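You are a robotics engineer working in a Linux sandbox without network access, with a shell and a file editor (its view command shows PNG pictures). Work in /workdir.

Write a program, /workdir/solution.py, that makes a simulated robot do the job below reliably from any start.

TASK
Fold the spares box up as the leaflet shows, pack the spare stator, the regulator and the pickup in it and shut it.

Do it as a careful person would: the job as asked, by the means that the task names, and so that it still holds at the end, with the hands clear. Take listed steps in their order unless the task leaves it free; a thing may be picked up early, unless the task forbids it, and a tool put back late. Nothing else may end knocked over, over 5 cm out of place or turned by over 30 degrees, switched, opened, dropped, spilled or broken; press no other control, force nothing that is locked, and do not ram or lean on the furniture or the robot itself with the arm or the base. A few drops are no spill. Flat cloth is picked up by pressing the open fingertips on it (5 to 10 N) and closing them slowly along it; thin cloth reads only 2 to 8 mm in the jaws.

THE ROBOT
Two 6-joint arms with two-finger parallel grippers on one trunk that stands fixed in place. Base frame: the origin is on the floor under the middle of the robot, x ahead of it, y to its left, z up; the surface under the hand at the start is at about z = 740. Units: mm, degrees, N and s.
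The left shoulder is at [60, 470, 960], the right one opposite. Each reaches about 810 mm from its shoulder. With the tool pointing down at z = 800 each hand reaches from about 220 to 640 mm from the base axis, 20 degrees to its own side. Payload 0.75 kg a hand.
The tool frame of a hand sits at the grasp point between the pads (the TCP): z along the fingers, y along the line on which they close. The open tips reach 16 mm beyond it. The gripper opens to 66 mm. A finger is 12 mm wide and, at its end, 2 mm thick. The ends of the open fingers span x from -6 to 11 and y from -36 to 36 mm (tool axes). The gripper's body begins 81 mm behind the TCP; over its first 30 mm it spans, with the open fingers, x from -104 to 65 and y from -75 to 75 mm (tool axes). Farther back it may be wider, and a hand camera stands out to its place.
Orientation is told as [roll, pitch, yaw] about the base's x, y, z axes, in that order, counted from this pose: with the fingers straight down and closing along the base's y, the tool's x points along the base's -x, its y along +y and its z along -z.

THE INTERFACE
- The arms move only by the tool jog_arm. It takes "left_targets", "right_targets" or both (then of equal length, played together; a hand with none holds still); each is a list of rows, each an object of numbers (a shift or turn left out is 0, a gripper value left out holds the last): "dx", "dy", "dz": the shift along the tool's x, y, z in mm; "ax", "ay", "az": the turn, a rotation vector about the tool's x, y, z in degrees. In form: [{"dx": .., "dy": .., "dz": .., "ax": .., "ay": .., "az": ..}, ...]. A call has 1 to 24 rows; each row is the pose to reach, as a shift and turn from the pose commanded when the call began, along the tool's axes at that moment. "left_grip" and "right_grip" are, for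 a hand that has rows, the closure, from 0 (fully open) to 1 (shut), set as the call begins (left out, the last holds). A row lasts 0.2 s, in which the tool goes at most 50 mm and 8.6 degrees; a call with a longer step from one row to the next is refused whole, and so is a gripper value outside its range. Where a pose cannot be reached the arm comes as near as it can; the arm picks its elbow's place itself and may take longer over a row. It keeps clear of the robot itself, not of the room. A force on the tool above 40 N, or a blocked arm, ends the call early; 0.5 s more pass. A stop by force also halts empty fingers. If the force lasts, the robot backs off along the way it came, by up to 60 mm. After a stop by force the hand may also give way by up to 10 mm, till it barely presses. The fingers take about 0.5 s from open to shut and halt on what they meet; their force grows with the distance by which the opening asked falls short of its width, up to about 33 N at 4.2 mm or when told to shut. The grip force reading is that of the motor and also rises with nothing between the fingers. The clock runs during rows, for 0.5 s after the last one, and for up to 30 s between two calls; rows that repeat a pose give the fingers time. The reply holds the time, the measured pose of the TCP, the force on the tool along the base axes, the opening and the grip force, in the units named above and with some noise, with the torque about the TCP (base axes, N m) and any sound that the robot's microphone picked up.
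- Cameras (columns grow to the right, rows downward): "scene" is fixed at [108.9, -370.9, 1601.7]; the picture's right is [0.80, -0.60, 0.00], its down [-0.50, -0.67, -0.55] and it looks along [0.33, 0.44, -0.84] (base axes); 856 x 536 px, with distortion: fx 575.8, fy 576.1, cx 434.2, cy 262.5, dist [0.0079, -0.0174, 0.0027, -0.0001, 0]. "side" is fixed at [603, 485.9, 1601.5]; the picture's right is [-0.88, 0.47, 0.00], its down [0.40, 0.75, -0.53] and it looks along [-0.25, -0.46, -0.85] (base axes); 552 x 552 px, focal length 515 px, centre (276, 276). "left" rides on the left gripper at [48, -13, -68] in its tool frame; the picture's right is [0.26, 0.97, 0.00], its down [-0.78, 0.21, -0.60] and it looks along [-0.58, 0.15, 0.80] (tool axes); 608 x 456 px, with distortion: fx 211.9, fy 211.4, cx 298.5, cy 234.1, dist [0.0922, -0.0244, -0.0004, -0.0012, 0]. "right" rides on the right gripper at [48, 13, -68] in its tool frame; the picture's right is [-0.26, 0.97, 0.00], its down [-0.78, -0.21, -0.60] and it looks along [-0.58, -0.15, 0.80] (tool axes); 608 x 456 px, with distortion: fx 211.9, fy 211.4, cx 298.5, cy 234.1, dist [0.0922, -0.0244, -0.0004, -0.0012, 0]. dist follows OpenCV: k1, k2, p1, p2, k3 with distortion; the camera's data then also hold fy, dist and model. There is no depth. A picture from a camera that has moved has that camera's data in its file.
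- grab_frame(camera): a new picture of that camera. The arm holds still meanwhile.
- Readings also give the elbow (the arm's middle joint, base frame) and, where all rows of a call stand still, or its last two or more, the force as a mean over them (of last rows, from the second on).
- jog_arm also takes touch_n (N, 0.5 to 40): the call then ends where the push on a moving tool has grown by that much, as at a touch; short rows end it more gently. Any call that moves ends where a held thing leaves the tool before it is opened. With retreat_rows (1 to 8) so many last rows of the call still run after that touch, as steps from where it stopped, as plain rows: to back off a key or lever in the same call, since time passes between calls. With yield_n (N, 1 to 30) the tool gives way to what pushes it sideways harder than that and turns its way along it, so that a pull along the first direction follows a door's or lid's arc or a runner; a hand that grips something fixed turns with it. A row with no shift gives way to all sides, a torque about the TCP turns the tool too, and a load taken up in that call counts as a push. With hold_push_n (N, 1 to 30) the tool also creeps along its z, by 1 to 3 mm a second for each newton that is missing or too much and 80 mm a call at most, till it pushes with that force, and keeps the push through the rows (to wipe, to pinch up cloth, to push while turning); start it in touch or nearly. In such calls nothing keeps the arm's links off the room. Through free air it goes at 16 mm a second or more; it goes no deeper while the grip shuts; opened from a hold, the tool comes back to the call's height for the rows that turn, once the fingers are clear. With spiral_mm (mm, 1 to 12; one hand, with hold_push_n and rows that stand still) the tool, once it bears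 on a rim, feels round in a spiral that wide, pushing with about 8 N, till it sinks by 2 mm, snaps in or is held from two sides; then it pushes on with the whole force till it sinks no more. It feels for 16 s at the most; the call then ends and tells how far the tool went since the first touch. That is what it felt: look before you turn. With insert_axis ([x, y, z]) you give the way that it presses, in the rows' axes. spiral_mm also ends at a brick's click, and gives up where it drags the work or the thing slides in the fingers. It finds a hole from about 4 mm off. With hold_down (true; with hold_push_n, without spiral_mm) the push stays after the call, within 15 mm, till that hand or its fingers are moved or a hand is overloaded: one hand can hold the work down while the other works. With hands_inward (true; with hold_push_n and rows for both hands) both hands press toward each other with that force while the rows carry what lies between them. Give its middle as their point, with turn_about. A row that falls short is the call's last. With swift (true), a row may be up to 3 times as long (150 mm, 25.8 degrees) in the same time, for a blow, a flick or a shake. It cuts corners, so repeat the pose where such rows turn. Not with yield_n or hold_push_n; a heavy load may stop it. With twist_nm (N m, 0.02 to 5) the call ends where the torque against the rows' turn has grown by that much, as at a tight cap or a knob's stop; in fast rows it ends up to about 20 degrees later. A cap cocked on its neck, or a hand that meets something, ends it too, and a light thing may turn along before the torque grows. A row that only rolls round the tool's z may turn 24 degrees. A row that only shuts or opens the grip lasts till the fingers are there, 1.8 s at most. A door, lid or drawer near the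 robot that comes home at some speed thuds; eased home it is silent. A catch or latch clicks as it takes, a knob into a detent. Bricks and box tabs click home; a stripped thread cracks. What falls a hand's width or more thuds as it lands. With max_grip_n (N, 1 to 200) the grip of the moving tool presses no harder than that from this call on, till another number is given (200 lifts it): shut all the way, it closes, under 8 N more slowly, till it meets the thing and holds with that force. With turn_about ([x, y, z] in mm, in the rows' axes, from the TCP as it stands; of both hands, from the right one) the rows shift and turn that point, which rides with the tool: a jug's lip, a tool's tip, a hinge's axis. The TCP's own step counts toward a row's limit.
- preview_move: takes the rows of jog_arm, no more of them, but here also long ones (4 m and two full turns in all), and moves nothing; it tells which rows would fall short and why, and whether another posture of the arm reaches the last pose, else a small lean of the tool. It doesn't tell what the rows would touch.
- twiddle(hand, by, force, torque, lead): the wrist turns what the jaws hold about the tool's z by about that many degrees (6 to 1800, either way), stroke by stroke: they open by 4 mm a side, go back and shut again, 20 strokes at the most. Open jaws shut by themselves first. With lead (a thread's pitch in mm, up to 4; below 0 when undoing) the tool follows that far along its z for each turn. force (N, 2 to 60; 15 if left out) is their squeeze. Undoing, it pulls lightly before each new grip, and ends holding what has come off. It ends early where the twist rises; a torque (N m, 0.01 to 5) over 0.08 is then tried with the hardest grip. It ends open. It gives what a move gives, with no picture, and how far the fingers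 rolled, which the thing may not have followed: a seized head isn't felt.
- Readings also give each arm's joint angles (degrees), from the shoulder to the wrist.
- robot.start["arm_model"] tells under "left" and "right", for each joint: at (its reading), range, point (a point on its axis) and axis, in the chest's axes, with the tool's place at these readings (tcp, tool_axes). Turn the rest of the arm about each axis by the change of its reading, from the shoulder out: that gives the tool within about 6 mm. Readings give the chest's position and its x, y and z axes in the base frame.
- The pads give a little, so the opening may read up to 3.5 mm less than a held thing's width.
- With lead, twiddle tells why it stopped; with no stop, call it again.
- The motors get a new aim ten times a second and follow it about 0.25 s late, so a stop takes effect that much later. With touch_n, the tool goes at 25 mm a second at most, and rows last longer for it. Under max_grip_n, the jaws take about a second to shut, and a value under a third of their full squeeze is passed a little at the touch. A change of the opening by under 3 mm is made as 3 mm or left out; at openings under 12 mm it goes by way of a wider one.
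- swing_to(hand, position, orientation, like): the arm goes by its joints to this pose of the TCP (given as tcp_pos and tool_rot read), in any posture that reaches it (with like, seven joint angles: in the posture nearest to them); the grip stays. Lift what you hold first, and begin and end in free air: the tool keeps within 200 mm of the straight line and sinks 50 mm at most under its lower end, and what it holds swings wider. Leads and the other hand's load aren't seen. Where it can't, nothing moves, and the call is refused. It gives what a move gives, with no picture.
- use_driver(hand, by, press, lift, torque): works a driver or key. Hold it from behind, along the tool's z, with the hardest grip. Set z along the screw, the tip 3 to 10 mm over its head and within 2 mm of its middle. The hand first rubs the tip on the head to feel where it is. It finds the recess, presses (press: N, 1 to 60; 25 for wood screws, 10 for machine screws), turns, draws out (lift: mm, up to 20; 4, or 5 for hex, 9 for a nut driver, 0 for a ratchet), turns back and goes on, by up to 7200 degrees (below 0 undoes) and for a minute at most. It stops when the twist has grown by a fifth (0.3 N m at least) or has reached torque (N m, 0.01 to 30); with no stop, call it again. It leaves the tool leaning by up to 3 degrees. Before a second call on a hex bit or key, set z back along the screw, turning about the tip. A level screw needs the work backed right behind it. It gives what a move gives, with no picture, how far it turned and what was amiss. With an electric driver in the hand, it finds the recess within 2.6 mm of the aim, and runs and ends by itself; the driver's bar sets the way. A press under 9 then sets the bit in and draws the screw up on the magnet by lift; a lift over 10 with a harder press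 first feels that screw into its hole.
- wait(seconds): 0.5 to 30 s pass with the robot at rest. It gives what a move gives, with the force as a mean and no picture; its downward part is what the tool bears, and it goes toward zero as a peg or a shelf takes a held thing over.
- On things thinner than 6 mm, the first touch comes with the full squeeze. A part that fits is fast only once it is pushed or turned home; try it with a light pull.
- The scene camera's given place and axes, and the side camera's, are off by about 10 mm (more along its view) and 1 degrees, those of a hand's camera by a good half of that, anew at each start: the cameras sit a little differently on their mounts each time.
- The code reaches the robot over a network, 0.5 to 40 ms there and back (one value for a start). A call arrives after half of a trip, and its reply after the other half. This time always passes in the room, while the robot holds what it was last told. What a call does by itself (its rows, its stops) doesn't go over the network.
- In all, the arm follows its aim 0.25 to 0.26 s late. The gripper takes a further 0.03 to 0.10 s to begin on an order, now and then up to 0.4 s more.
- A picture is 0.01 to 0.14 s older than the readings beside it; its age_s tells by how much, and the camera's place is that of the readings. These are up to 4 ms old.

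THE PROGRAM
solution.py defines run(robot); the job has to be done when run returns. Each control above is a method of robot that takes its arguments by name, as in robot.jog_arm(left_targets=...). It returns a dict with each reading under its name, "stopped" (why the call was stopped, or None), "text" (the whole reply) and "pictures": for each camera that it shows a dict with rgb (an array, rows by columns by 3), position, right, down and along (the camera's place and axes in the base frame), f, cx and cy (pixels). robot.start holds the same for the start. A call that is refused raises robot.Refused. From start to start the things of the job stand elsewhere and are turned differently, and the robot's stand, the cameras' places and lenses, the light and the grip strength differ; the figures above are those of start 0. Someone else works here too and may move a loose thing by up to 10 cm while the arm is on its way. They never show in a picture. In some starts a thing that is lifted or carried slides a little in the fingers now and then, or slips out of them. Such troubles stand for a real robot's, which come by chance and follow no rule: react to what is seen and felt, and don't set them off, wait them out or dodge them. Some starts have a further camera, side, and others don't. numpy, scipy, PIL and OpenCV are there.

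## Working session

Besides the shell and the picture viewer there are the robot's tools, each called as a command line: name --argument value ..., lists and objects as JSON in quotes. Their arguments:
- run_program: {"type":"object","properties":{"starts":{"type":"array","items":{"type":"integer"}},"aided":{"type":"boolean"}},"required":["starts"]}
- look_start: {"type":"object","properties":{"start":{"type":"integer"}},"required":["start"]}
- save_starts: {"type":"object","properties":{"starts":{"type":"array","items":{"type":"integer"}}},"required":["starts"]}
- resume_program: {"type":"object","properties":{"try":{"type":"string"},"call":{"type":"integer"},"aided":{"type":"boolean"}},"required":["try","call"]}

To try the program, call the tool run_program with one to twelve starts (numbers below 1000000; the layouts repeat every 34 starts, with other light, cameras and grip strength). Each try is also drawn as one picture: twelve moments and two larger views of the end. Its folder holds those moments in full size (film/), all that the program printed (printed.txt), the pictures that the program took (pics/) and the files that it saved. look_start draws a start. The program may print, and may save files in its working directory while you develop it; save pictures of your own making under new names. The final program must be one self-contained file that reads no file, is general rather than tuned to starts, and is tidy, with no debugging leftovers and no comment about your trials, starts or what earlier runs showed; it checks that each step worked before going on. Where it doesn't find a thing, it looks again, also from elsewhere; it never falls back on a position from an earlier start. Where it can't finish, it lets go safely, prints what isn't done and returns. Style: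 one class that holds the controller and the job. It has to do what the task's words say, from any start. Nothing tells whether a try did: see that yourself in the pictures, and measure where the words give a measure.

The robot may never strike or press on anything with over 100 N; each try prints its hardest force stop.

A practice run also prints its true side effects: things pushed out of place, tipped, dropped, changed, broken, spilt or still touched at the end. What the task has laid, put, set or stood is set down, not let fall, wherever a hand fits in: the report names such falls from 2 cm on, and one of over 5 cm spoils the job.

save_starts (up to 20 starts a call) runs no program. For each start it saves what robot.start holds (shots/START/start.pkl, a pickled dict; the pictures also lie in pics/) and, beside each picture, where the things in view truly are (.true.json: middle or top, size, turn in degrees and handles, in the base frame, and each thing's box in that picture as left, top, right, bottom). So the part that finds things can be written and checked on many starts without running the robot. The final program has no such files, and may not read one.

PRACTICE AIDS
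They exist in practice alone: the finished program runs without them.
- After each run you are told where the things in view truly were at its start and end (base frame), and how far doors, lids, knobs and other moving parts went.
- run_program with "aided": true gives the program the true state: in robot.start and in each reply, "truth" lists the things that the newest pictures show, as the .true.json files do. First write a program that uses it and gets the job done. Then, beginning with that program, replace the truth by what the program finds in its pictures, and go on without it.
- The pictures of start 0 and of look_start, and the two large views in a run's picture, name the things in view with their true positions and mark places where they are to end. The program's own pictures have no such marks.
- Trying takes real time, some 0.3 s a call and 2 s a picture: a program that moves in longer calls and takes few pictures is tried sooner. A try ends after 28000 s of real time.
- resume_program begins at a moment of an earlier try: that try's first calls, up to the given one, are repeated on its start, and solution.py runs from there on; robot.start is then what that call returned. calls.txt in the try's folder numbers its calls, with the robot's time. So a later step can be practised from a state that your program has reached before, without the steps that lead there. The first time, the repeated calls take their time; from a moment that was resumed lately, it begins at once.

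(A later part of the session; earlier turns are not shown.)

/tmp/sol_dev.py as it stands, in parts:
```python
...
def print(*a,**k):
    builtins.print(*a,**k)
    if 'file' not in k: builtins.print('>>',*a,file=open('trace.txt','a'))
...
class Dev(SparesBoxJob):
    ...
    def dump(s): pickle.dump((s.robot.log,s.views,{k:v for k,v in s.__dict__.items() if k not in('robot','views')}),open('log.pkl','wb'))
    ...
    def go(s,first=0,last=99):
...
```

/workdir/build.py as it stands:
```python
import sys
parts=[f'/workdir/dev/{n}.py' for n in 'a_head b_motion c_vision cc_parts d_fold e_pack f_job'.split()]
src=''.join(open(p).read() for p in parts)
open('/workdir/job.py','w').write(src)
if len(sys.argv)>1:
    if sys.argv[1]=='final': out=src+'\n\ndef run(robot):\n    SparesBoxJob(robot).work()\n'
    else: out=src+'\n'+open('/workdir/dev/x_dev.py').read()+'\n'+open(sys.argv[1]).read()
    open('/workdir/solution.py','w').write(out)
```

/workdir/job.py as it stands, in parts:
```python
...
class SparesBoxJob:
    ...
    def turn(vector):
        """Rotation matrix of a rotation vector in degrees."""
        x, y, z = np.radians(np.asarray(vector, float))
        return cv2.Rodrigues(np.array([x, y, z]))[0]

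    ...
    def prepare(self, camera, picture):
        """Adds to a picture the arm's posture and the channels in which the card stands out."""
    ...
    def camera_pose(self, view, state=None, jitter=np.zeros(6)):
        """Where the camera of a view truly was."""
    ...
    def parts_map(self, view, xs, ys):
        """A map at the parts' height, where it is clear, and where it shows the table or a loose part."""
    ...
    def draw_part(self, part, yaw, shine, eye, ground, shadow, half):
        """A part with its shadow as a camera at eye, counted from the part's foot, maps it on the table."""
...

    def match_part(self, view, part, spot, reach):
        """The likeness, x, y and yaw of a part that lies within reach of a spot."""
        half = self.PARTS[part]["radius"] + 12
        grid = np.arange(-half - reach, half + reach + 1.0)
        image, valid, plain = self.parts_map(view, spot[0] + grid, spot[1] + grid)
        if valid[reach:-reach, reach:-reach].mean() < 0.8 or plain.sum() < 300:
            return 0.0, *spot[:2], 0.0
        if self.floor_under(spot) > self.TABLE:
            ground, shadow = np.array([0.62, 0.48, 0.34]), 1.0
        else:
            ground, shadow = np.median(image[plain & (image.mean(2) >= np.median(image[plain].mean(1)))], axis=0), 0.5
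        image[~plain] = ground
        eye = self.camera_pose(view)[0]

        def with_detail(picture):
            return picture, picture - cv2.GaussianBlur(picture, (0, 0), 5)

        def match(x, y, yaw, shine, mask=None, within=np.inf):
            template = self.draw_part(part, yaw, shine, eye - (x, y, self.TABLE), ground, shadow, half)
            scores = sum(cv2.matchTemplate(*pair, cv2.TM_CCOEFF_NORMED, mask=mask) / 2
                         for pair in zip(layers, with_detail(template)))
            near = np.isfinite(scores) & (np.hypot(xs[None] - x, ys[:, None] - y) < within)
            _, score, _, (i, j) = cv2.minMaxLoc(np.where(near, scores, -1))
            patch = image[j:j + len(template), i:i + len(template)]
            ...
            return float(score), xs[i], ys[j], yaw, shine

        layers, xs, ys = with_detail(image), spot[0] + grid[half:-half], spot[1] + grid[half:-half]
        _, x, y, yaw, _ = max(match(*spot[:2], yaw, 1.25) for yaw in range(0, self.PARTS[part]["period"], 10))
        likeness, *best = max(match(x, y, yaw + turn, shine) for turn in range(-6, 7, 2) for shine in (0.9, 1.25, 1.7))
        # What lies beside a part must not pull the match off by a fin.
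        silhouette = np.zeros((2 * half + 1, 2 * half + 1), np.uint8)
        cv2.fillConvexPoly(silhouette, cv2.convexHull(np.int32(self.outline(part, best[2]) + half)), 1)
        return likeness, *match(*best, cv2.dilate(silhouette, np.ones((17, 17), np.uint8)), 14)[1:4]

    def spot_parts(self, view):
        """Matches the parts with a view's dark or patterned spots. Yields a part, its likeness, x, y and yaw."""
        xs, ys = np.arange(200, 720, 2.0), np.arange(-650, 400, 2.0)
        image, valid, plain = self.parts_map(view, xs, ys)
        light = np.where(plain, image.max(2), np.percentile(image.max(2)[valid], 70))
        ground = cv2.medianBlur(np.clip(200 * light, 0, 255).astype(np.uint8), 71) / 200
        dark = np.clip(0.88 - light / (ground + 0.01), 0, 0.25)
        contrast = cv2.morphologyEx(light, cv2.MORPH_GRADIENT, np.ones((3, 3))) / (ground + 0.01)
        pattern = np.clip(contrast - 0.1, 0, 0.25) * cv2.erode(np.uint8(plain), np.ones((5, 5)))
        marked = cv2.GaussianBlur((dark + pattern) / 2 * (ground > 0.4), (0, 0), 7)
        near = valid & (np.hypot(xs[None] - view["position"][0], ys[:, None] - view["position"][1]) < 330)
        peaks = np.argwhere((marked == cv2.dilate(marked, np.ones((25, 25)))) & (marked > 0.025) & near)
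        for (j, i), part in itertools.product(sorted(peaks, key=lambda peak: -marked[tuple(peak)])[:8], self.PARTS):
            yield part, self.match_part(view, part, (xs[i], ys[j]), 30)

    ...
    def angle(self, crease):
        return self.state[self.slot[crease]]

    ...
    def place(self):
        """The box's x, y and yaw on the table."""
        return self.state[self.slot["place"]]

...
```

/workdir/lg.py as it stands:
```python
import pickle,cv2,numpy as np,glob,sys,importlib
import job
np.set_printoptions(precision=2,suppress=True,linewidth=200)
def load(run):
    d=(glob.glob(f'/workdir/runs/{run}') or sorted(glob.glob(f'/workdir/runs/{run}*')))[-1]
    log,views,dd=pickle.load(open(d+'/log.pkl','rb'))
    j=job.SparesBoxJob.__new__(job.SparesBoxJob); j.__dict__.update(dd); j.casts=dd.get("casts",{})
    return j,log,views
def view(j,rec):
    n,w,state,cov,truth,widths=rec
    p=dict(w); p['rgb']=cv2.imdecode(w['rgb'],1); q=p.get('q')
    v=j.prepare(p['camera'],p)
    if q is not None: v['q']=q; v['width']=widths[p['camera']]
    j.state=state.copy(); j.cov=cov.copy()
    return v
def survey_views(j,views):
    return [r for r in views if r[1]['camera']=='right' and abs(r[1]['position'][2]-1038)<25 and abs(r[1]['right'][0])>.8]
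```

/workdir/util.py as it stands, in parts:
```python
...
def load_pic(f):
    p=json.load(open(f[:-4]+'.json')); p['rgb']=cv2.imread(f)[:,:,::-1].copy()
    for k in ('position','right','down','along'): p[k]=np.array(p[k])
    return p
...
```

```bash
cd /workdir && sed -n '1,30p;86,100p' dev/c_vision.py; sed -n 56,66p dev/c_vision.py; sed -n 1,72p dev/d_fold.py; cat runs/102_start1030/pics/831_right.json; ls -d runs/*/log.pkl | tail -3
```

```text
    # ------------------------------------------------------------------ model and pictures

    def setup_model(self):
        """The estimated state: each arm's and camera's errors, the box's pose and its creases."""
        spreads = {h: [1.2, 1.2, 1.2, 2.5, 2.5, 2.5, 6, 6, 6, 0.5, 0.5, 0.5] for h in self.HANDS}
        spreads.update({c: [12, 12, 12, 0.9, 0.9, 0.9] for c in self.fixed_cameras})
        spreads["box"] = [30, 30, 0.05, 0.02, 0.02, 8]
        spreads["creases"] = [0.05] * len(self.CREASES)
        ends = np.cumsum([len(s) for s in spreads.values()])
        self.slot = {k: np.arange(e - len(s), e) for (k, s), e in zip(spreads.items(), ends)}
        self.slot.update(zip(self.CREASES, self.slot["creases"]), place=self.slot["box"][[0, 1, 5]])
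        self.state = np.zeros(ends[-1])
        self.cov = np.diag(np.concatenate(list(spreads.values())) ** 2)
        self.state[self.slot["box"][2]] = self.TABLE
        self.casts = {}  # how warm or cool each camera shows the table in its first picture
        self.faces, marks = {}, []
        for index, (name, panel) in enumerate(self.PANELS.items()):
            corners = np.array(panel[3], float)
            faces = [(0, 0, 1, self.CARD), (0, 0, -1, 0)]
            for a, b in zip(corners, np.roll(corners, -1, 0)):
                length = np.linalg.norm(b - a)
                t = (b - a) / length
                faces.append((t[1], -t[0], 0, t[1] * a[0] - t[0] * a[1]))
                if length > 9:
                    for s in np.linspace(3, length - 3, max(2, int(length / 5))):
                        marks += [(index, *(a + t * s), z, *t, 0) for z in (0, self.CARD)]
            self.faces[name] = np.array(faces, float)
        self.marks = np.array(marks)

    def box_frame(self, state=None):
    def grab(self, camera):
        return self.prepare(camera, self.robot.grab_frame(camera=camera)["pictures"][camera])

    def camera_pose(self, view, state=None, jitter=np.zeros(6)):
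        """Where the camera of a view truly was."""
        errors = (self.state if state is None else state)[self.slot[view["camera"]]]
        if view["camera"] not in self.HANDS:
            return view["position"] + errors[:3], self.turn(errors[3:]) @ view["axes"]
        shift, axes = self.mount[view["camera"]]
        R = view["axes"] @ axes.T
        p, R = self.corrected(view["camera"], (view["position"] - R @ shift, R), view["q"], errors[:6])
        R = self.turn(jitter[3:]) @ R
        return p + jitter[:3] + R @ (shift + errors[6:9]), R @ self.turn(errors[9:]) @ axes

    @staticmethod

    @staticmethod
    def white_point(rgb, spread):
        """The colour of the brightest pixels among those that are grey within a spread."""
        light = rgb.mean(1)
        pale = np.ptp(rgb, axis=1) <= spread * (light + 1)
        if not pale.any():
            return np.full(3, light.max())
        return np.median(rgb[pale & (light >= np.percentile(light[pale], 80))], axis=0) + 1

    def prepare(self, camera, picture):

    # ------------------------------------------------------------------ handling the card

    FLANK = np.array([0, 0.29, 0.96])  # up the side of fingers that come from behind the box

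    def angle(self, crease):
        return self.state[self.slot[crease]]

    def other(self, hand):
        return self.HANDS[hand == "left"]

    def place(self):
        """The box's x, y and yaw on the table."""
        return self.state[self.slot["place"]]

    def measure(self, views, creases, shifted):
        """Fits the box's place, and some creases within their ranges of angles. Tells whether the views agree."""
        before = self.state.copy(), self.cov.copy()
        self.loosen(self.slot["place"], shifted)
        for crease in list(creases) * min(len(creases), 2):
            angles = np.arange(creases[crease][0], creases[crease][1] + 1, 3.0)
            scores = self.scan(views, self.varied(self.slot[crease], angles))
            self.state[self.slot[crease]] = angles[np.argmax(scores - 0.003 * np.abs(angles - self.angle(crease)))]
            self.loosen(self.slot[crease], 4)
        result = self.fit(views, (20, 12, 8, 5, 3, 2, 1.5))
        agreed = result["share"] > 0.27 and result["count"] > 40
        self.state, self.cov = (result["state"], result["cov"]) if agreed else before
        return agreed

    def guess_creases(self, views, creases):
        """Sets some creases to the combination of angles that suits the views best."""
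        if creases:
            slots = [self.slot[crease] for crease in creases]
            ranges = [np.linspace(*limits, round(100 ** (1 / max(2, len(creases))))) for limits in creases.values()]
            states = self.varied(slots, [self.state[slots], *itertools.product(*ranges)])
            self.state = states[np.argmax(self.scan(views, states))]

    def search(self, views, creases):
        """Finds the box in some views wherever it now is. Tells whether they agree."""
        before = self.state.copy(), self.cov.copy()
        yaws = self.place()[2] + np.arange(-45, 46, 3.0)
        for _ in range(2):
            self.guess_creases(views, creases)
            self.state[self.slot["place"]] = self.search_box(views, yaws)
        self.guess_creases(views, creases)
        if self.measure(views, creases, (15, 15, 6)) and self.measure(views, creases, (4, 4, 2)):
            return True
        self.state, self.cov = before
        return False

    def look(self, creases=None, cameras=None, shifted=(4, 4, 2), anywhere=False):
        """Measures the box, with the other cameras too if the given ones don't suffice."""
        views, every = {}, (*self.HANDS, *self.fixed_cameras)
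        for group in dict.fromkeys((cameras or every, every)):
            views.update({camera: self.grab(camera) for camera in group if camera not in views})
            if self.measure(list(views.values()), creases or {}, shifted):
                return
        if not (anywhere and self.search(list(views.values()), {})):
            raise self.Setback("the box isn't seen where it was")

    def relocate(self):
        """With the hands free, finds the box wherever it now is."""
        for hand in (None, *self.HANDS):
            if hand:
                self.travel({hand: (np.array([350.0, 90 if hand == "left" else -130, 990]), self.aimed(hand)[1])})
            views = [self.grab(camera) for camera in (*self.HANDS, *self.fixed_cameras)]
            if hand:
                self.park(hand)
            if self.search(views, self.loose):
                return
        raise self.Setback("the box isn't to be seen")

{"position": [358.1, -274.9, 1036.6], "right": [-0.9729, 0.2279, 0.0395], "down": [0.2048, 0.7699, 0.6045], "along": [0.1074, 0.5961, -0.7957], "f": 211.9, "cx": 298.5, "cy": 234.1, "fy": 211.4, "dist": [0.0922, -0.0244, -0.0004, -0.0012, 0], "model": "radial", "age_s": 0.05}runs/096_start347/log.pkl
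runs/099_start345/log.pkl
runs/100_start345/log.pkl
```

```bash
cd /workdir && cat > t60.py <<'E'
import lg,util,numpy as np,glob,os,cv2,sys
from multiprocessing import Pool
def setup():
    j,log,views=lg.load('100_start345')
    j.state[:]=0; j.state[j.slot['box'][2]]=740; j.state[j.slot['place']]=388,-82,2
    j.casts={}; j.edge,j.end=280,-500; j.packed={'stator'}; j.places={'stator':np.array([350,-81,0.])}
    d='runs/102_start1030/pics/'
    j.reading['right_width']=66
    f=sorted(glob.glob(d+'*_right.png'),key=lambda p:int(os.path.basename(p).split('_')[0]))
    j.prepare('right',util.load_pic(f[0]))
    return j,d
def one(n):
    j,d=setup()
    v=j.prepare('right',util.load_pic(d+f'{n}_right.png'))
    m=list(j.spot_parts(v))
    return n,v['position'],[(k,np.round(x,2)) for k,x in sorted(m,key=lambda e:-e[1][0])[:5]]
if __name__=='__main__':
    with Pool(8) as p:
        for n,pos,m in p.map(one,[827,829,831,833,835,837,839,841,843,845,847,850,852,854]):
            print(n,pos,' | '.join(f'{k[:3]} {x[0]:.2f} {x[1]:.0f},{x[2]:.0f},{x[3]:.0f}' for k,x in m))
E
nproc; time python3 t60.py
```

```text
2
827 [ 360.6 -461.8 1039. ] pic 0.80 333,-250,70 | reg 0.59 346,-236,318 | reg 0.47 436,-187,92 | reg 0.42 315,-378,270 | pic 0.40 299,-365,0
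829 [ 357.5 -369.8 1035.4] pic 0.83 332,-254,156 | reg 0.54 340,-235,336 | pic 0.50 678,-360,-6 | reg 0.47 432,-194,92 | reg 0.43 678,-378,170
831 [ 358.1 -274.9 1036.6] pic 0.87 331,-256,156 | reg 0.52 431,-196,92 | reg 0.51 325,-273,158 | pic 0.34 446,-201,90 | pic 0.27 325,-34,160
833 [ 358.6 -179.3 1036.7] reg 0.55 430,-195,92 | sta 0.31 428,-186,2 | pic 0.26 445,-203,56 | pic 0.20 333,-34,44 | reg 0.05 349,-54,204
835 [ 419.6 -199.9 1037.3] reg 0.52 434,-204,94 | reg 0.50 520,-2,276 | pic 0.42 501,-2,94 | sta 0.29 432,-187,2 | pic 0.28 451,-204,66
837 [ 418.9 -304.6 1037.7] pic 0.84 333,-255,156 | reg 0.52 314,-254,80 | reg 0.49 434,-203,92 | reg 0.45 522,3,272 | pic 0.35 452,-201,78
839 [ 418.  -409.6 1036.9] reg 0.52 436,-198,92 | pic 0.43 303,-362,12 | reg 0.42 311,-376,90 | sta 0.37 325,-387,24 | pic 0.32 453,-195,90
841 [ 417.3 -512.6 1036.9] pic 0.38 540,-368,0 | reg 0.37 542,-383,176 | sta 0.16 517,-379,24 | sta 0.00 358,-348,0 | reg 0.00 358,-348,0
843 [ 298.4 -591.3 1037.6] reg 0.46 413,-380,184 | pic 0.43 427,-368,94 | reg 0.42 314,-381,268 | pic 0.38 300,-368,104 | sta 0.23 323,-379,22
845 [ 295.9 -491.4 1037. ] pic 0.89 334,-247,156 | reg 0.61 342,-227,336 | reg 0.43 314,-379,268 | pic 0.35 310,-377,0 | reg 0.31 412,-380,88
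847 [ 300.1 -392.3 1037.7] pic 0.87 331,-254,156 | reg 0.55 342,-239,324 | reg 0.39 314,-375,270 | pic 0.34 460,-362,172 | sta 0.29 322,-400,20
850 [ 296.8 -293.6 1037.6] pic 0.89 329,-257,158 | reg 0.54 322,-273,156 | reg 0.50 426,-198,92 | pic 0.34 441,-202,94 | pic 0.31 327,-36,162
852 [ 298.8 -193.6 1036.9] reg 0.49 426,-196,92 | sta 0.33 414,-188,36 | pic 0.27 439,-199,6 | pic 0.26 326,-41,70 | sta 0.10 340,-72,0
854 [ 298.  -116.1 1037.4] sta 0.00 428,-172,0 | reg 0.00 428,-172,0 | pic 0.00 428,-172,0
real	0m29.988s
user	0m51.163s
sys	0m0.601s
```

```bash
cd /workdir && cat > t61.py <<'E'
from t60 import *
j,d=setup(); rows=[]
for n,spot in (831,(431,-196)),(833,(430,-195)),(835,(434,-204)),(837,(434,-203)),(1086,(431,-200)):
    v=j.prepare('right',util.load_pic(d+f'{n}_right.png'))
    m=j.match_part(v,'regulator',spot,30); print(n,np.round(m,2))
    half=50; grid=np.arange(-half,half+1.0)
    image,valid,plain=j.parts_map(v,m[1]+grid,m[2]+grid)
    ground=np.median(image[plain & (image.mean(2) >= np.median(image[plain].mean(1)))], axis=0); print(ground)
    im2=image.copy(); im2[~plain]=ground
    eye=j.camera_pose(v)[0]
    ts=[j.draw_part('regulator',m[3],s,eye-(m[1],m[2],740),ground,0.5,half) for s in (0.9,1.25,1.7)]
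    rows.append(np.hstack([image,im2]+ts))
M=np.clip(np.vstack(rows)*230,0,255).astype(np.uint8)
cv2.imwrite('m.png',cv2.resize(M,None,fx=2,fy=2,interpolation=cv2.INTER_NEAREST)[:,:,::-1])
E
python3 t61.py
```

```text
831 [   0.52  431.   -196.     92.  ]
[0.99 0.97 0.98]
833 [   0.55  430.   -195.     92.  ]
[0.8  0.79 0.79]
835 [   0.52  434.   -204.     94.  ]
[0.88 0.86 0.86]
837 [   0.5  434.  -203.    92. ]
[1. 1. 1.]
1086 [   0.45  432.   -206.     92.  ]
[0.98 0.98 0.98]
```

View /workdir/m.png

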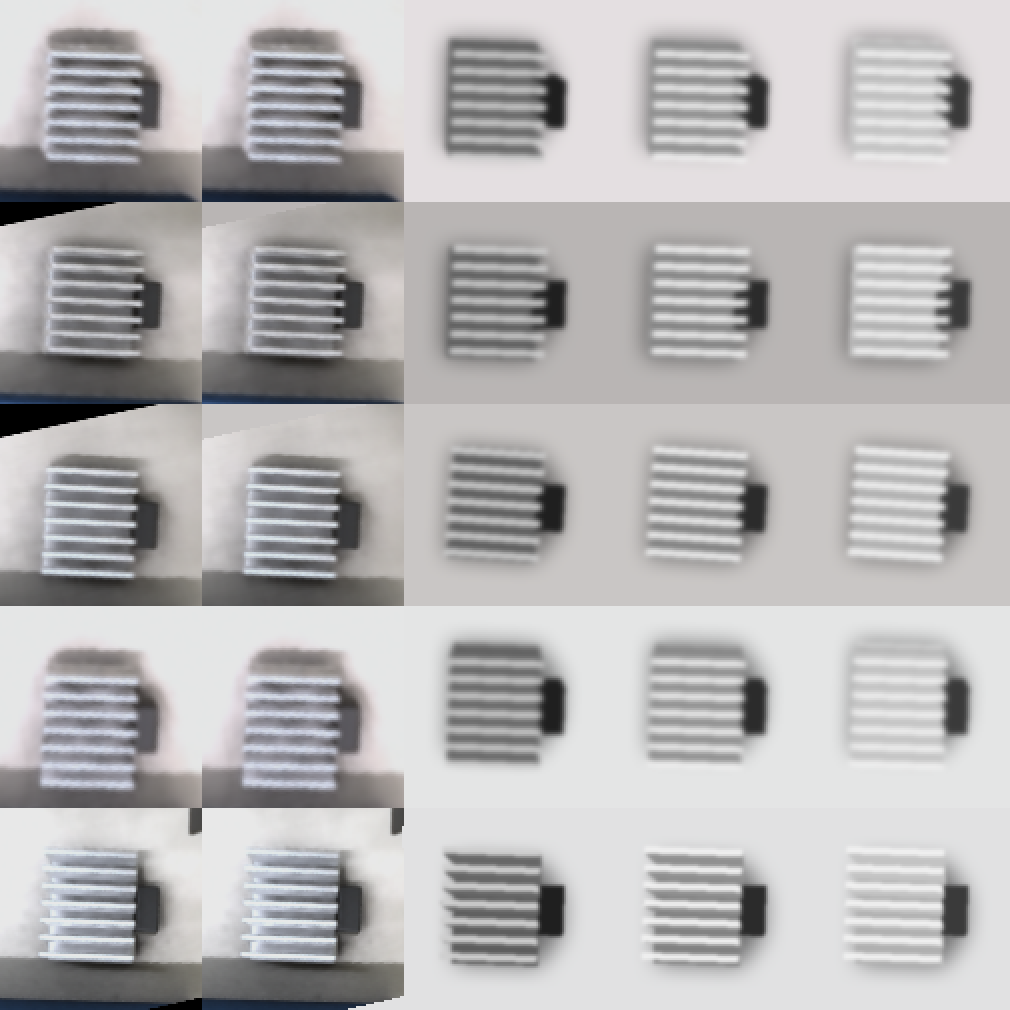

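```bash
cd /workdir && cat > t62.py <<'E'
import lg,glob,pickle,numpy as np,os
out=[]
for p in sorted(glob.glob('runs/0[789]*/log.pkl')+glob.glob('runs/100*/log.pkl')):
    r=p.split('/')[1]
    try: j,log,views=lg.load(r)
    except Exception as e: continue
    sv=[i for i,rec in enumerate(views) if rec[1]['camera']=='right' and abs(rec[1]['position'][2]-1038)<25 and abs(rec[1]['right'][0])>.8]
    late=[i for i in sv if views[i][2][j.slot['front']]>45 and 'regulator' in views[i][4]]
    early=[i for i in sv if views[i][2][j.slot['front']]<=45 and 'regulator' in views[i][4]]
    if late or early: out.append((r,early,late))
pickle.dump(out,open('sv.pkl','wb'))
print(len(out),sum(len(o[1]) for o in out),sum(len(o[2]) for o in out))
print([(o[0],len(o[2])) for o in out if o[2]])
E
time python3 t62.py
```

```text
99 718 152
[('074_start54', 12), ('075_start44', 12), ('083_start105', 4), ('083_start111', 32), ('083_start115', 4), ('083_start118', 4), ('085_start221', 12), ('085_start234', 8), ('087_start254', 4), ('087_start266', 4), ('087_start268', 4), ('087_start270', 28), ('088_start241', 4), ('088_start273', 4), ('089_start280', 4), ('093_start323', 8), ('093_start333', 4)]
real	0m16.428s
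user	0m5.798s
sys	0m2.910s
```

```bash
cd /workdir && sed -i "s/    j,log,views=lg.load(r)$/    j,log,views=lg.load(r); j.__dict__.setdefault('end',-560.); j.__dict__.setdefault('edge',150.)/" t63.py && time OMP_NUM_THREADS=1 python3 t63.py
```

```text
Still running in the background as job /tmp/bash_jobs.1000/83177a3fd627 (pid 20378).
```

```bash
cd /workdir && cat > t64.py <<'E'
import pickle,glob,numpy as np,re
np.set_printoptions(precision=1,suppress=True,linewidth=200)
for d in sorted(glob.glob('runs/09[0-9]*')+glob.glob('runs/08[5-9]*')):
    try: t=open(d+'/trace.txt').read()
    except Exception: continue
    k=re.findall(r'.*(?:lid isn|flap doesn|wing catches).*',t)
    if k: print(d,[x[-40:] for x in k if x.startswith('>>')])
E
python3 t64.py; grep -l -E "lid isn|flap doesn|wing catches" runs/{084,097,101,102}*/printed.txt; ls runs | grep -E "^(08[4-9]|09|10)" | cut -c1-3 | uniq -c | tr '\n' ' '
```

```text
runs/102_start1023/printed.txt
runs/102_start1025/printed.txt
     12 084       6 085       1 086      12 087      12 088      12 089       1 090       1 091       1 092      12 093       1 094       1 095      12 096      12 097       1 098       1 099       1 100      12 101      12 102 
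```

```bash
cd /workdir && cat > dev/g2.py <<'E'
FILM=('close_lid',); CAMS=('side',); PATIENCE=4
def run(robot):
    Dev(robot).go()
E
cp job.py job_keep.py; python3 build.py dev/g2.py && cmp job.py job_keep.py && echo ok
```

```text
ok
```

run_program --starts '[1023,1025]' --aided true

```text
start 1023: the program ran to its end; ended at 1177 s after 840 calls; force stops 1, the hardest at 40 N; side effects: none; picture: runs/103_start1023/film.png
truly, at the start (base frame, mm): spares box middle [406.0, 130.0, 741.0], turned 35.0 degrees; spare stator middle [509.0, -146.0, 753.0], turned -3.0 degrees; spares box inside top [405.0, 131.0, 743.0], turned 35.0 degrees; regulator middle [347.0, -235.0, 751.0], turned -127.0 degrees; pickup middle [326.0, -104.0, 750.0], turned 15.0 degrees; spares box left front ear middle [364.0, -24.0, 741.0], turned to -0.0 degrees (shut 90.0, open 0.0); spares box left side middle [306.0, 60.0, 741.0], turned to 0.0 degrees (shut 90.0, open 0.0); spares box inner wall middle [497.0, -2.0, 741.0], turned to -0.0 degrees (shut 90.0, open 0.0); spares box left back ear middle [248.0, 144.0, 741.0], turned to 0.0 degrees (shut 90.0, open 0.0); spares box wall top middle [481.0, 22.0, 741.0], turned to -0.0 degrees (shut 90.0, open 0.0); spares box front wall middle [464.0, 46.0, 741.0], turned to -0.0 degrees (shut 90.0, open 0.0); spares box back wall middle [348.0, 214.0, 741.0], turned to -0.0 degrees (shut 90.0, open 0.0); spares box left lid wing middle [199.0, 233.0, 741.0], turned to 0.0 degrees (shut 90.0, open 0.0); spares box lid middle [293.0, 294.0, 741.0], turned to -0.0 degrees (shut 90.0, open 0.0); spares box right side middle [507.0, 199.0, 741.0], turned to 0.0 degrees (shut 90.0, open 0.0); spares box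 right back ear middle [449.0, 283.0, 741.0], turned to 0.0 degrees (shut 90.0, open 0.0)
truly, at the end (base frame, mm): spares box middle [389.0, -82.0, 741.0], turned 2.0 degrees; spares box inside top [389.0, -80.0, 743.0], turned 2.0 degrees; spares box wall top middle [391.0, -155.0, 793.0], turned to 80.7 degrees (shut 90.0, open 0.0); spares box front wall middle [391.0, -159.0, 767.0], turned to 89.5 degrees (shut 90.0, open 0.0); spares box inner wall middle [391.0, -152.0, 769.0], turned to 98.4 degrees (shut 90.0, open 0.0); spares box lid flap middle [391.0, -147.0, 772.0], turned to 87.5 degrees (shut 90.0, open 0.0); spares box lid middle [389.0, -75.0, 793.0], turned to 92.1 degrees (shut 90.0, open 0.0); spares box left lid wing middle [296.0, -81.0, 774.0], turned to 88.2 degrees (shut 90.0, open 0.0); spares box left side middle [292.0, -85.0, 767.0], turned to 89.9 degrees (shut 90.0, open 0.0); spares box right lid wing middle [481.0, -75.0, 774.0], turned to 89.1 degrees (shut 90.0, open 0.0); spares box right side middle [485.0, -79.0, 767.0], turned to 89.9 degrees (shut 90.0, open 0.0); spares box back wall middle [386.0, -4.0, 767.0], turned to 87.5 degrees (shut 90.0, open 0.0); nozzle cap middle [376.0, -604.0, 757.0], turned 93.0 degrees; nozzle cap middle [310.0, -604.0, 757.0], turned 90.0 degrees; nozzle middle [460.0, -595.0, 764.0], turned 90.0 degrees; nozzle middle [460.0, -645.0, 764.0], turned 90.0 degrees
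truly, parts that move: spares box left front ear turns from 90 (shut) to 0 (open) degrees: -0 at the start, -78.9 to 164 on the way, 89.6 at the end; spares box left side turns from 90 (shut) to 0 (open) degrees: 0 at the start, 0 to 161.8 on the way, 89.9 at the end; spares box inner wall turns from 90 (shut) to 0 (open) degrees: -0 at the start, -0 to 108 on the way, 98.4 at the end; spares box left back ear turns from 90 (shut) to 0 (open) degrees: 0 at the start, -78.9 to 164.1 on the way, 89.5 at the end; spares box wall top turns from 90 (shut) to 0 (open) degrees: -0 at the start, -0.6 to 98.4 on the way, 80.7 at the end; spares box front wall turns from 90 (shut) to 0 (open) degrees: -0 at the start, -2.6 to 90.5 on the way, 89.5 at the end; spares box back wall turns from 90 (shut) to 0 (open) degrees: -0 at the start, -3.4 to 90.5 on the way, 87.5 at the end; spares box left lid wing turns from 90 (shut) to 0 (open) degrees: 0 at the start, 0 to 172 on the way, 88.2 at the end
Trying to turn the ears in: stopped in row 7 (left hand): the force on the tool passed its limit at 40 N (the readings are from after the stop); the commanded pose is now the measured one.
DONE 840

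start 1025: the program ran to its end; ended at 1007 s after 755 calls; force stops 0; side effects: none; picture: runs/103_start1025/film.png
truly, at the start (base frame, mm): spares box middle [319.0, 71.0, 741.0], turned 8.0 degrees; spare stator middle [540.0, -284.0, 753.0], turned 108.0 degrees; spares box inside top [318.0, 73.0, 743.0], turned 8.0 degrees; regulator middle [420.0, -217.0, 751.0], turned -24.0 degrees; pickup middle [379.0, -342.0, 750.0], turned 74.0 degrees; spares box front wall middle [332.0, -30.0, 741.0], turned to -0.0 degrees (shut 90.0, open 0.0); spares box left side middle [198.0, 55.0, 741.0], turned to -0.0 degrees (shut 90.0, open 0.0); spares box wall top middle [336.0, -59.0, 741.0], turned to -0.0 degrees (shut 90.0, open 0.0); spares box left front ear middle [211.0, -47.0, 741.0], turned to -0.0 degrees (shut 90.0, open 0.0); spares box inner wall middle [340.0, -87.0, 741.0], turned to -0.0 degrees (shut 90.0, open 0.0); spares box back wall middle [305.0, 172.0, 741.0], turned to -0.0 degrees (shut 90.0, open 0.0); spares box left back ear middle [184.0, 156.0, 741.0], turned to 0.0 degrees (shut 90.0, open 0.0); spares box right side middle [440.0, 87.0, 741.0], turned to 0.0 degrees (shut 90.0, open 0.0); spares box right front ear middle [453.0, -14.0, 741.0], turned to -0.0 degrees (shut 90.0, open 0.0); spares box right back ear middle [426.0, 188.0, 741.0], turned to 0.0 degrees (shut 90.0, open 0.0); spares box lid middle [292.0, 268.0, 741.0], turned to 0.0 degrees (shut 90.0, open 0.0)
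truly, at the end (base frame, mm): spares box middle [393.0, -80.0, 741.0], turned 2.0 degrees; spares box inside top [393.0, -78.0, 743.0], turned 2.0 degrees; spares box wall top middle [396.0, -153.0, 793.0], turned to 80.4 degrees (shut 90.0, open 0.0); spares box front wall middle [396.0, -157.0, 767.0], turned to 89.5 degrees (shut 90.0, open 0.0); spares box lid flap middle [396.0, -145.0, 775.0], turned to 88.3 degrees (shut 90.0, open 0.0); spares box inner wall middle [396.0, -149.0, 769.0], turned to 98.7 degrees (shut 90.0, open 0.0); spares box lid middle [393.0, -73.0, 794.0], turned to 91.2 degrees (shut 90.0, open 0.0); spares box left lid wing middle [301.0, -79.0, 775.0], turned to 89.5 degrees (shut 90.0, open 0.0); spares box left side middle [297.0, -83.0, 767.0], turned to 89.6 degrees (shut 90.0, open 0.0); spares box right lid wing middle [485.0, -73.0, 775.0], turned to 89.6 degrees (shut 90.0, open 0.0); spares box right side middle [490.0, -76.0, 767.0], turned to 89.6 degrees (shut 90.0, open 0.0); spares box back wall middle [391.0, -2.0, 767.0], turned to 87.4 degrees (shut 90.0, open 0.0); nozzle middle [410.0, -645.0, 764.0], turned 90.0 degrees; leaflet middle [723.0, 220.0, 873.0], turned -89.0 degrees; nozzle cap middle [326.0, -654.0, 757.0], turned 93.0 degrees; nozzle cap middle [260.0, -654.0, 757.0], turned 90.0 degrees
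truly, parts that move: spares box front wall turns from 90 (shut) to 0 (open) degrees: -0 at the start, -2.8 to 90.5 on the way, 89.5 at the end; spares box left side turns from 90 (shut) to 0 (open) degrees: -0 at the start, -0 to 161.5 on the way, 89.6 at the end; spares box wall top turns from 90 (shut) to 0 (open) degrees: -0 at the start, -0.7 to 98.5 on the way, 80.4 at the end; spares box left front ear turns from 90 (shut) to 0 (open) degrees: -0 at the start, -78.8 to 163.3 on the way, 89.6 at the end; spares box inner wall turns from 90 (shut) to 0 (open) degrees: -0 at the start, -0 to 108.6 on the way, 98.7 at the end; spares box back wall turns from 90 (shut) to 0 (open) degrees: -0 at the start, -2.4 to 90.5 on the way, 87.4 at the end; spares box left back ear turns from 90 (shut) to 0 (open) degrees: 0 at the start, -78.8 to 164.1 on the way, 89.4 at the end; spares box right side turns from 90 (shut) to 0 (open) degrees: 0 at the start, 0 to 161 on the way, 89.6 at the end
DONE 755
```

```bash
cd /workdir; sed -n '/===== 19/,$p' runs/103_start1025/trace.txt | cut -c1-190; cat > t65.py <<'E'
import pickle,numpy as np
res=pickle.load(open('sv_res.pkl','rb'))
for late in (False,True):
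  for part in ('stator','regulator','pickup'):
    R=[x for x in res if x[2]==part and x[6]==late and x[3][0]>0.25 and part in x[4]]
    t=np.array([[x[3][0],*x[3][4:]] for x in R if x[4][part]<16 and x[5]<15])
    f=np.array([[x[3][0],*x[3][4:]] for x in R if min(x[4].values())>45])
    o=np.array([[x[3][0],*x[3][4:]] for x in R if x[4][part]>45 and min(x[4].values())<=45])
    print('late' if late else 'early',part,len(t),len(f),len(o))
    for nm,a,ps in(('true',t,(2,10,50)),('false',f,(90,99,100)),('other',o,(90,99,100))):
        if len(a): print('   ',nm,*[np.percentile(a[:,k],ps).round(2) for k in range(4)])
print([(x[1],np.round([x[3][0],*x[3][4:]],2).tolist()) for x in res if x[0]=='1030' and x[2]=='regulator' and x[4]['regulator']<16])
E
python3 t65.py
```

```text
691 ===== 19 shut the box () 912.5 26:54
703 L close_lid:1512<shut:1700  2 59 0.35 [393.9 -77.6   1.9] [393.0, -73.0] 2.0 
704    close_lid:1513<shut:1700 r tip [ -0.1 -85.2  32.7] miss [ 0.1 -0.8 -0.7] F [-2. -2.  1.] w 0.0
705      T [393.0, -73.0, 741.0] 2.0 0 side-=89 side+=89 front ear-=90 front ear+=90 back ear-=90 back ear+=89 front=90 top=80 inner=99 back=40 lid=41 wing-=90 wing+=90 flap=66
708    close_lid:1515<shut:1700 r tip [ -2.2 -76.3  32.4] miss [ 2.2 -2.7 -0.3] F [-2. -3.  1.] w 0.0
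709      T [393.0, -72.0, 741.0] 2.0 0 
710    close_lid:1516<shut:1700 l tip [-31.4 137.3  22.7] miss [ 0.  -0.6  1.7] F [-2.  2.  2.] w 65.9
711      T [393.0, -71.0, 741.0] 2.0 0 
712    close_lid:1519<shut:1700 l tip [-32.   95.2  41.7] miss [ 0.6  2.3 -1.6] F [-3.  7.  2.] w 65.6
713      T [393.0, -72.0, 741.0] 2.0 0 back=90 lid=43
715    close_lid:1521<shut:1700 l tip [ 2.4 60.1 70.7] miss [-2.6  0.8 -4.5] F [ 3.  2. -4.] w 65.9
716      T [394.0, -73.0, 741.0] 2.0 0 
717    close_lid:1524<shut:1700 l tip [-1.1 57.4 66.3] miss [ 1.   0.9 -2.3] F [-1.  6.  0.] w 65.9
718      T [394.0, -73.0, 741.0] 2.0 0 lid=51
719    close_lid:1524<shut:1700 l tip [-0.1 55.  63.7] miss [ 0.   0.9 -2.1] F [-5.  8.  5.] w 65.9
720      T [394.0, -73.0, 741.0] 2.0 0 lid=58
721    close_lid:1524<shut:1700 l tip [ 0.  53.4 61.2] miss [-0.2  0.7 -1.9] F [-2.  7.  2.] w 65.9
722      T [394.0, -73.0, 741.0] 2.0 0 lid=64
723    close_lid:1528<shut:1700 r tip [  -0.7 -102.9   94. ] miss [ 0.7 -1.1 -1. ] F [ 3.  1. -3.] w 0.0
724      T [393.0, -75.0, 741.0] 2.0 0 
725    close_lid:1530<shut:1700 r tip [  1.8 -58.   93.7] miss [-1.8  2.  -0.6] F [-2. -5.  2.] w 0.0
726      T [393.0, -76.0, 741.0] 2.0 0 flap=100
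727    close_lid:1531<shut:1700 l tip [-0.6 52.2 53.6] miss [ 0.4 -1.2  0.2] F [-5.  8.  4.] w 65.9
727    close_lid:1531<shut:1700 r tip [  1.2 -60.   63. ] miss [-1.2  2.1  1.1] F [-2. -5.  1.] w 0.0
728      T [393.0, -75.0, 741.0] 2.0 0 back=87 lid=82 flap=106
729    close_lid:1535<shut:1700 r tip [   0.8 -100.2   69.3] miss [-0.8  0.3  0.7] F [ 3.  2. -2.] w 0.0
730      T [393.0, -76.0, 741.0] 2.0 0 flap=93
731    close_lid:1537<shut:1700 l tip [-0.3 48.6 51.6] miss [ 0.2  1.2 -1. ] F [-0.  3.  3.] w 65.6
732      T [393.0, -77.0, 741.0] 2.0 0 back=89 lid=85
733    close_lid:1537<shut:1700 l tip [-0.2 48.1 48.4] miss [ 0.   1.  -0.6] F [-3.  6.  3.] w 65.6
734      T [393.0, -77.0, 741.0] 2.0 0 lid=90 flap=90
735    close_lid:1537<shut:1700 l tip [ 0.1 47.6 46.3] miss [-0.2  1.1 -0.2] F [-1.  5.  8.] w 65.6
736      T [393.0, -77.0, 741.0] 2.0 0 back ear+=91 lid=92 flap=88
737    close_lid:1537<shut:1700 l tip [ 0.1 47.5 47.2] miss [-0.3  1.1 -1.7] F [-3.  7. 12.] w 65.6
738      T [393.0, -77.0, 741.0] 2.0 0 
739    close_lid:1537<shut:1700 l tip [-1.4 46.3 46. ] miss [1.2 2.6 1.2] F [ 5. -6. -0.] w 65.9
740      T [393.0, -77.0, 741.0] 2.0 0 
741    close_lid:1537<shut:1700 l tip [-2.3 45.7 54.8] miss [ 2.2  4.4 -3.2] F [ 4. -4. -2.] w 65.9
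742      T [393.0, -80.0, 741.0] 2.0 0 
743    close_lid:1538<shut:1700 l tip [ 1.8 61.5 53.9] miss [-1.9  0.7 -2.3] F [ 4. -6. -2.] w 65.9
744      T [393.0, -80.0, 741.0] 2.0 0 back ear+=89 back=87
745    close_lid:1539<shut:1700 l tip [  2.7 132.6  58.5] miss [-2.8  0.  -1.7] F [ 4. -2. -2.] w 65.9
746      T [393.0, -80.0, 741.0] 2.0 0 
755 L shut:1707<attempt:1742  4 273 0.51 [395.8 -82.1   1.3] [393.0, -80.0] 2.0 back=88/87 lid=87/91
>> DONE 755
early stator 69 67 75
    true [0.54 0.58 0.83] [0.44 0.51 0.81] [0.33 0.42 0.73] [0.26 0.33 0.64]
    false [0.44 0.46 0.47] [0.38 0.42 0.43] [0.29 0.39 0.43] [0.23 0.29 0.3 ]
    other [0.36 0.42 0.43] [0.28 0.32 0.32] [0.19 0.21 0.21] [0.14 0.17 0.17]
early regulator 76 89 142
    true [0.53 0.69 0.83] [0.55 0.66 0.81] [0.58 0.68 0.81] [0.67 0.77 0.84]
    false [0.41 0.46 0.48] [0.46 0.53 0.59] [0.44 0.58 0.63] [0.47 0.67 0.67]
    other [0.55 0.6  0.61] [0.57 0.66 0.66] [0.64 0.78 0.82] [0.71 0.85 0.87]
early pickup 77 134 163
    true [0.49 0.75 0.85] [0.65 0.75 0.88] [0.65 0.75 0.88] [0.62 0.74 0.86]
    false [0.49 0.54 0.56] [0.54 0.61 0.67] [0.55 0.63 0.71] [0.56 0.72 0.73]
    other [0.46 0.52 0.55] [0.56 0.63 0.67] [0.6  0.69 0.7 ] [0.58 0.68 0.72]
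late stator 36 64 46
    true [0.47 0.55 0.82] [0.4  0.48 0.79] [0.31 0.38 0.71] [0.21 0.29 0.65]
    false [0.36 0.45 0.46] [0.32 0.37 0.39] [0.25 0.32 0.32] [0.16 0.2  0.2 ]
    other [0.35 0.39 0.41] [0.31 0.37 0.38] [0.22 0.4  0.42] [0.17 0.42 0.44]
late regulator 59 219 89
    true [0.45 0.5  0.75] [0.52 0.58 0.8 ] [0.54 0.62 0.81] [0.58 0.67 0.82]
    false [0.45 0.52 0.54] [0.5  0.62 0.63] [0.54 0.67 0.73] [0.63 0.74 0.81]
    other [0.55 0.61 0.61] [0.54 0.63 0.65] [0.63 0.68 0.74] [0.69 0.74 0.82]
late pickup 57 236 98
    true [0.75 0.78 0.88] [0.75 0.79 0.87] [0.74 0.79 0.87] [0.72 0.78 0.87]
    false [0.46 0.52 0.6 ] [0.5  0.59 0.67] [0.52 0.67 0.71] [0.53 0.75 0.78]
    other [0.45 0.54 0.56] [0.53 0.61 0.66] [0.57 0.64 0.71] [0.54 0.69 0.7 ]
[(827, [0.47, 0.53, 0.55, 0.63]), (829, [0.47, 0.63, 0.7, 0.75]), (831, [0.52, 0.64, 0.72, 0.8]), (833, [0.55, 0.67, 0.7, 0.76]), (835, [0.52, 0.66, 0.7, 0.76]), (837, [0.49, 0.61, 0.74, 0.8]), (839, [0.52, 0.63, 0.65, 0.73]), (850, [0.5, 0.56, 0.62, 0.69]), (852, [0.49, 0.59, 0.61, 0.68])]
```

```bash
cd /workdir && for s in 1023 1025; do echo $s; awk '$1>660' runs/102_start$s/calls.txt | awk '{printf "%s%s ", ($4=="grab_frame"||$4=="wait"||$4=="swing_to")?$1":":"", substr($4,1,1)}'; echo; done
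cat > solution.py <<'E'
def run(robot):
    T={}
    for c in ('side','scene','right','left'):
        r=robot.grab_frame(camera=c)
        for t in r['truth']: T[t['name']]=t
    print({k.replace('spares box ',''):round(t['now']) for k,t in T.items() if 'now' in t}, T['spares box']['centre'], T['spares box']['yaw'])
E
cat > t66.py <<'E'
import t63,job,inspect,textwrap,pickle,sys
from multiprocessing import Pool
src=textwrap.dedent(open('job.py').read().split('    def match_part')[1].split('    def spot_parts')[0].join(['    def match_part','']))
a=src.index('    return likeness, *match(')
src=src[:a]+'''    return likeness, *match(*best, cv2.dilate(silhouette, np.ones((17, 17), np.uint8)), 14)[1:4],0,0,0
'''
src=src.replace('return 0.0, *spot[:2], 0.0','return 0.0, *spot[:2], 0.0, 0,0,0')
src=src.replace('''    image[~plain] = ground
''','''    image[~plain] = ground
    u, v, _ = (np.r_[spot[:2], 0] - self.place()) @ self.turn([0, 0, self.place()[2]])
    if self.angle("front") > 45 and abs(u) < 120 and -175 < v < -77:
        image = np.minimum(image * ground / (np.percentile(image, 65, axis=1, keepdims=True) + 0.01), image.max()).astype(np.float32)
''')
G=dict(vars(job)); exec(src,G); job.SparesBoxJob.match_part=G['match_part']
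if __name__=='__main__':
    sv=pickle.load(open('sv.pkl','rb'))
    tasks=[('1030',[827,829,831,833,835,837,839,841,843,845,847,850,852,1086])]+[(r,l[:16]) for r,e,l in sv if l]
    with Pool(2) as p: res=sum(p.map(t63.one,tasks,1),[])
    pickle.dump(res,open('sv_res2.pkl','wb')); print(len(res))
E
(OMP_NUM_THREADS=1 python3 t66.py > t66.out 2>&1 &)
```

```text
1023
j j j 664:g 665:g j j j j j j j j 674:g j j j j 679:g j j j j j 685:g j 687:g j 689:g j 691:g j j j j j 697:g j j j j j 703:g 704:g j j j j j j j 712:g j j j j j j 719:g j j j j j j 726:g 727:g j j j j j j j 735:g j j j j j j j j j j 746:g 747:g j j j j j j j j j j j j j j j j j j j j j j j j j j j 775:w 776:g 777:g 778:g 779:g 780:s 781:s 782:g 783:g 784:g 785:g j j j j j j j 793:g 794:g j j j j j j j j j j j j j j j 810:s j j 813:s j 815:g 816:g 817:g 818:g j j j 822:g 823:g j j j j j j 830:g 831:g 832:g 833:g j j j j j j j 841:g 842:g j j j j j j j j j j j j j j j j j j j j j j j j j j j j j 872:w 873:g 874:g 875:g 876:g 
1025
j j j j 665:g j j j j 670:g j j j j j j 677:g 678:g j j j j j j j 686:g j j j j j j j j j j 697:g 698:g j j j j j j j j j j j j j j j j j j j j j j j j j j 725:w 726:g 727:g 728:g 729:g 730:s 731:s 732:g 733:g 734:g 735:g j j j j j j j 743:g 744:g j j j j j j j j j j j j j j j j j j j j j j j j j 770:w 771:g 772:g 773:g 774:g 775:s 776:s 777:g 778:g 779:g 780:g j j j 784:g 785:g j j j j j j 792:g 793:g 794:g 795:g j j j j j j j 803:g 804:g j j j j j j j j j j j j j j 819:s j j 822:s j 824:g 825:g 826:g 827:g j j j 831:g 832:g j j j j j j j 840:g 841:g 842:g 843:g j j j j j j j 851:g 852:g j j j j j j j j j j j j j j j j j j j j j j j j j j 879:w 880:g 881:g 882:g 883:g 
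```

resume_program --try "102_start1023" --call 747 --aided true

```text
start 1023: the program ran to its end; ended at 1063 s after 4 calls; force stops 0; side effects: none; picture: runs/104_start1023/film.png
truly, at the start (base frame, mm): spares box middle [406.0, 130.0, 741.0], turned 35.0 degrees; spare stator middle [509.0, -146.0, 753.0], turned -3.0 degrees; spares box inside top [405.0, 131.0, 743.0], turned 35.0 degrees; regulator middle [347.0, -235.0, 751.0], turned -127.0 degrees; pickup middle [326.0, -104.0, 750.0], turned 15.0 degrees; spares box left front ear middle [364.0, -24.0, 741.0], turned to -0.0 degrees (shut 90.0, open 0.0); spares box left side middle [306.0, 60.0, 741.0], turned to 0.0 degrees (shut 90.0, open 0.0); spares box inner wall middle [497.0, -2.0, 741.0], turned to -0.0 degrees (shut 90.0, open 0.0); spares box left back ear middle [248.0, 144.0, 741.0], turned to 0.0 degrees (shut 90.0, open 0.0); spares box wall top middle [481.0, 22.0, 741.0], turned to -0.0 degrees (shut 90.0, open 0.0); spares box front wall middle [464.0, 46.0, 741.0], turned to -0.0 degrees (shut 90.0, open 0.0); spares box back wall middle [348.0, 214.0, 741.0], turned to -0.0 degrees (shut 90.0, open 0.0); spares box left lid wing middle [199.0, 233.0, 741.0], turned to 0.0 degrees (shut 90.0, open 0.0); spares box lid middle [293.0, 294.0, 741.0], turned to -0.0 degrees (shut 90.0, open 0.0); spares box right side middle [507.0, 199.0, 741.0], turned to 0.0 degrees (shut 90.0, open 0.0); spares box right back ear middle [449.0, 283.0, 741.0], turned to 0.0 degrees (shut 90.0, open 0.0)
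truly, at the end (base frame, mm): spares box middle [389.0, -80.0, 741.0], turned 1.0 degrees; spare stator middle [347.0, -80.0, 756.0], turned -8.0 degrees; spares box inside top [389.0, -78.0, 743.0], turned 1.0 degrees; regulator middle [432.0, -67.0, 754.0], turned -89.0 degrees; pickup middle [430.0, -115.0, 753.0], turned 2.0 degrees; spares box front wall middle [390.0, -157.0, 767.0], turned to 89.5 degrees (shut 90.0, open 0.0); spares box wall top middle [390.0, -153.0, 793.0], turned to 79.7 degrees (shut 90.0, open 0.0); spares box inner wall middle [390.0, -150.0, 769.0], turned to 99.3 degrees (shut 90.0, open 0.0); spares box lid middle [386.0, 51.0, 842.0], turned to 42.1 degrees (shut 90.0, open 0.0); spares box back wall middle [387.0, 17.0, 757.0], turned to 36.9 degrees (shut 90.0, open 0.0); spares box left lid wing middle [294.0, 31.0, 849.0], turned to 89.4 degrees (shut 90.0, open 0.0); spares box left back ear middle [319.0, -8.0, 767.0], turned to 89.4 degrees (shut 90.0, open 0.0); spares box right side middle [485.0, -78.0, 767.0], turned to 89.8 degrees (shut 90.0, open 0.0); spares box right back ear middle [455.0, -5.0, 767.0], turned to 88.7 degrees (shut 90.0, open 0.0); spares box left side middle [292.0, -82.0, 767.0], turned to 89.9 degrees (shut 90.0, open 0.0); spares box right lid wing middle [479.0, 35.0, 849.0], turned to 90.0 degrees (shut 90.0, open 0.0)
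truly, parts that move: spares box left front ear turns from 90 (shut) to 0 (open) degrees: -0 at the start, -78.9 to 163.5 on the way, 89.6 at the end; spares box left side turns from 90 (shut) to 0 (open) degrees: 0 at the start, 0 to 161.8 on the way, 89.9 at the end; spares box inner wall turns from 90 (shut) to 0 (open) degrees: -0 at the start, -0 to 109.7 on the way, 99.3 at the end; spares box left back ear turns from 90 (shut) to 0 (open) degrees: 0 at the start, -78.9 to 163.9 on the way, 89.4 at the end; spares box wall top turns from 90 (shut) to 0 (open) degrees: -0 at the start, -0.6 to 98.4 on the way, 79.7 at the end; spares box front wall turns from 90 (shut) to 0 (open) degrees: -0 at the start, -2.9 to 90.6 on the way, 89.5 at the end; spares box back wall turns from 90 (shut) to 0 (open) degrees: -0 at the start, -2.8 to 86.5 on the way, 36.9 at the end; spares box left lid wing turns from 90 (shut) to 0 (open) degrees: 0 at the start, 0 to 172 on the way, 89.4 at the end
{'front wall': 90, 'wall top': 80, 'inner wall': 99, 'right front ear': 90, 'left front ear': 90, 'lid': 42, 'back wall': 37, 'left lid wing': 89, 'left back ear': 89, 'right side': 90, 'right back ear': 89, 'left side': 90, 'right lid wing': 90} [389.0, -80.0, 741.0] 1.0
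```

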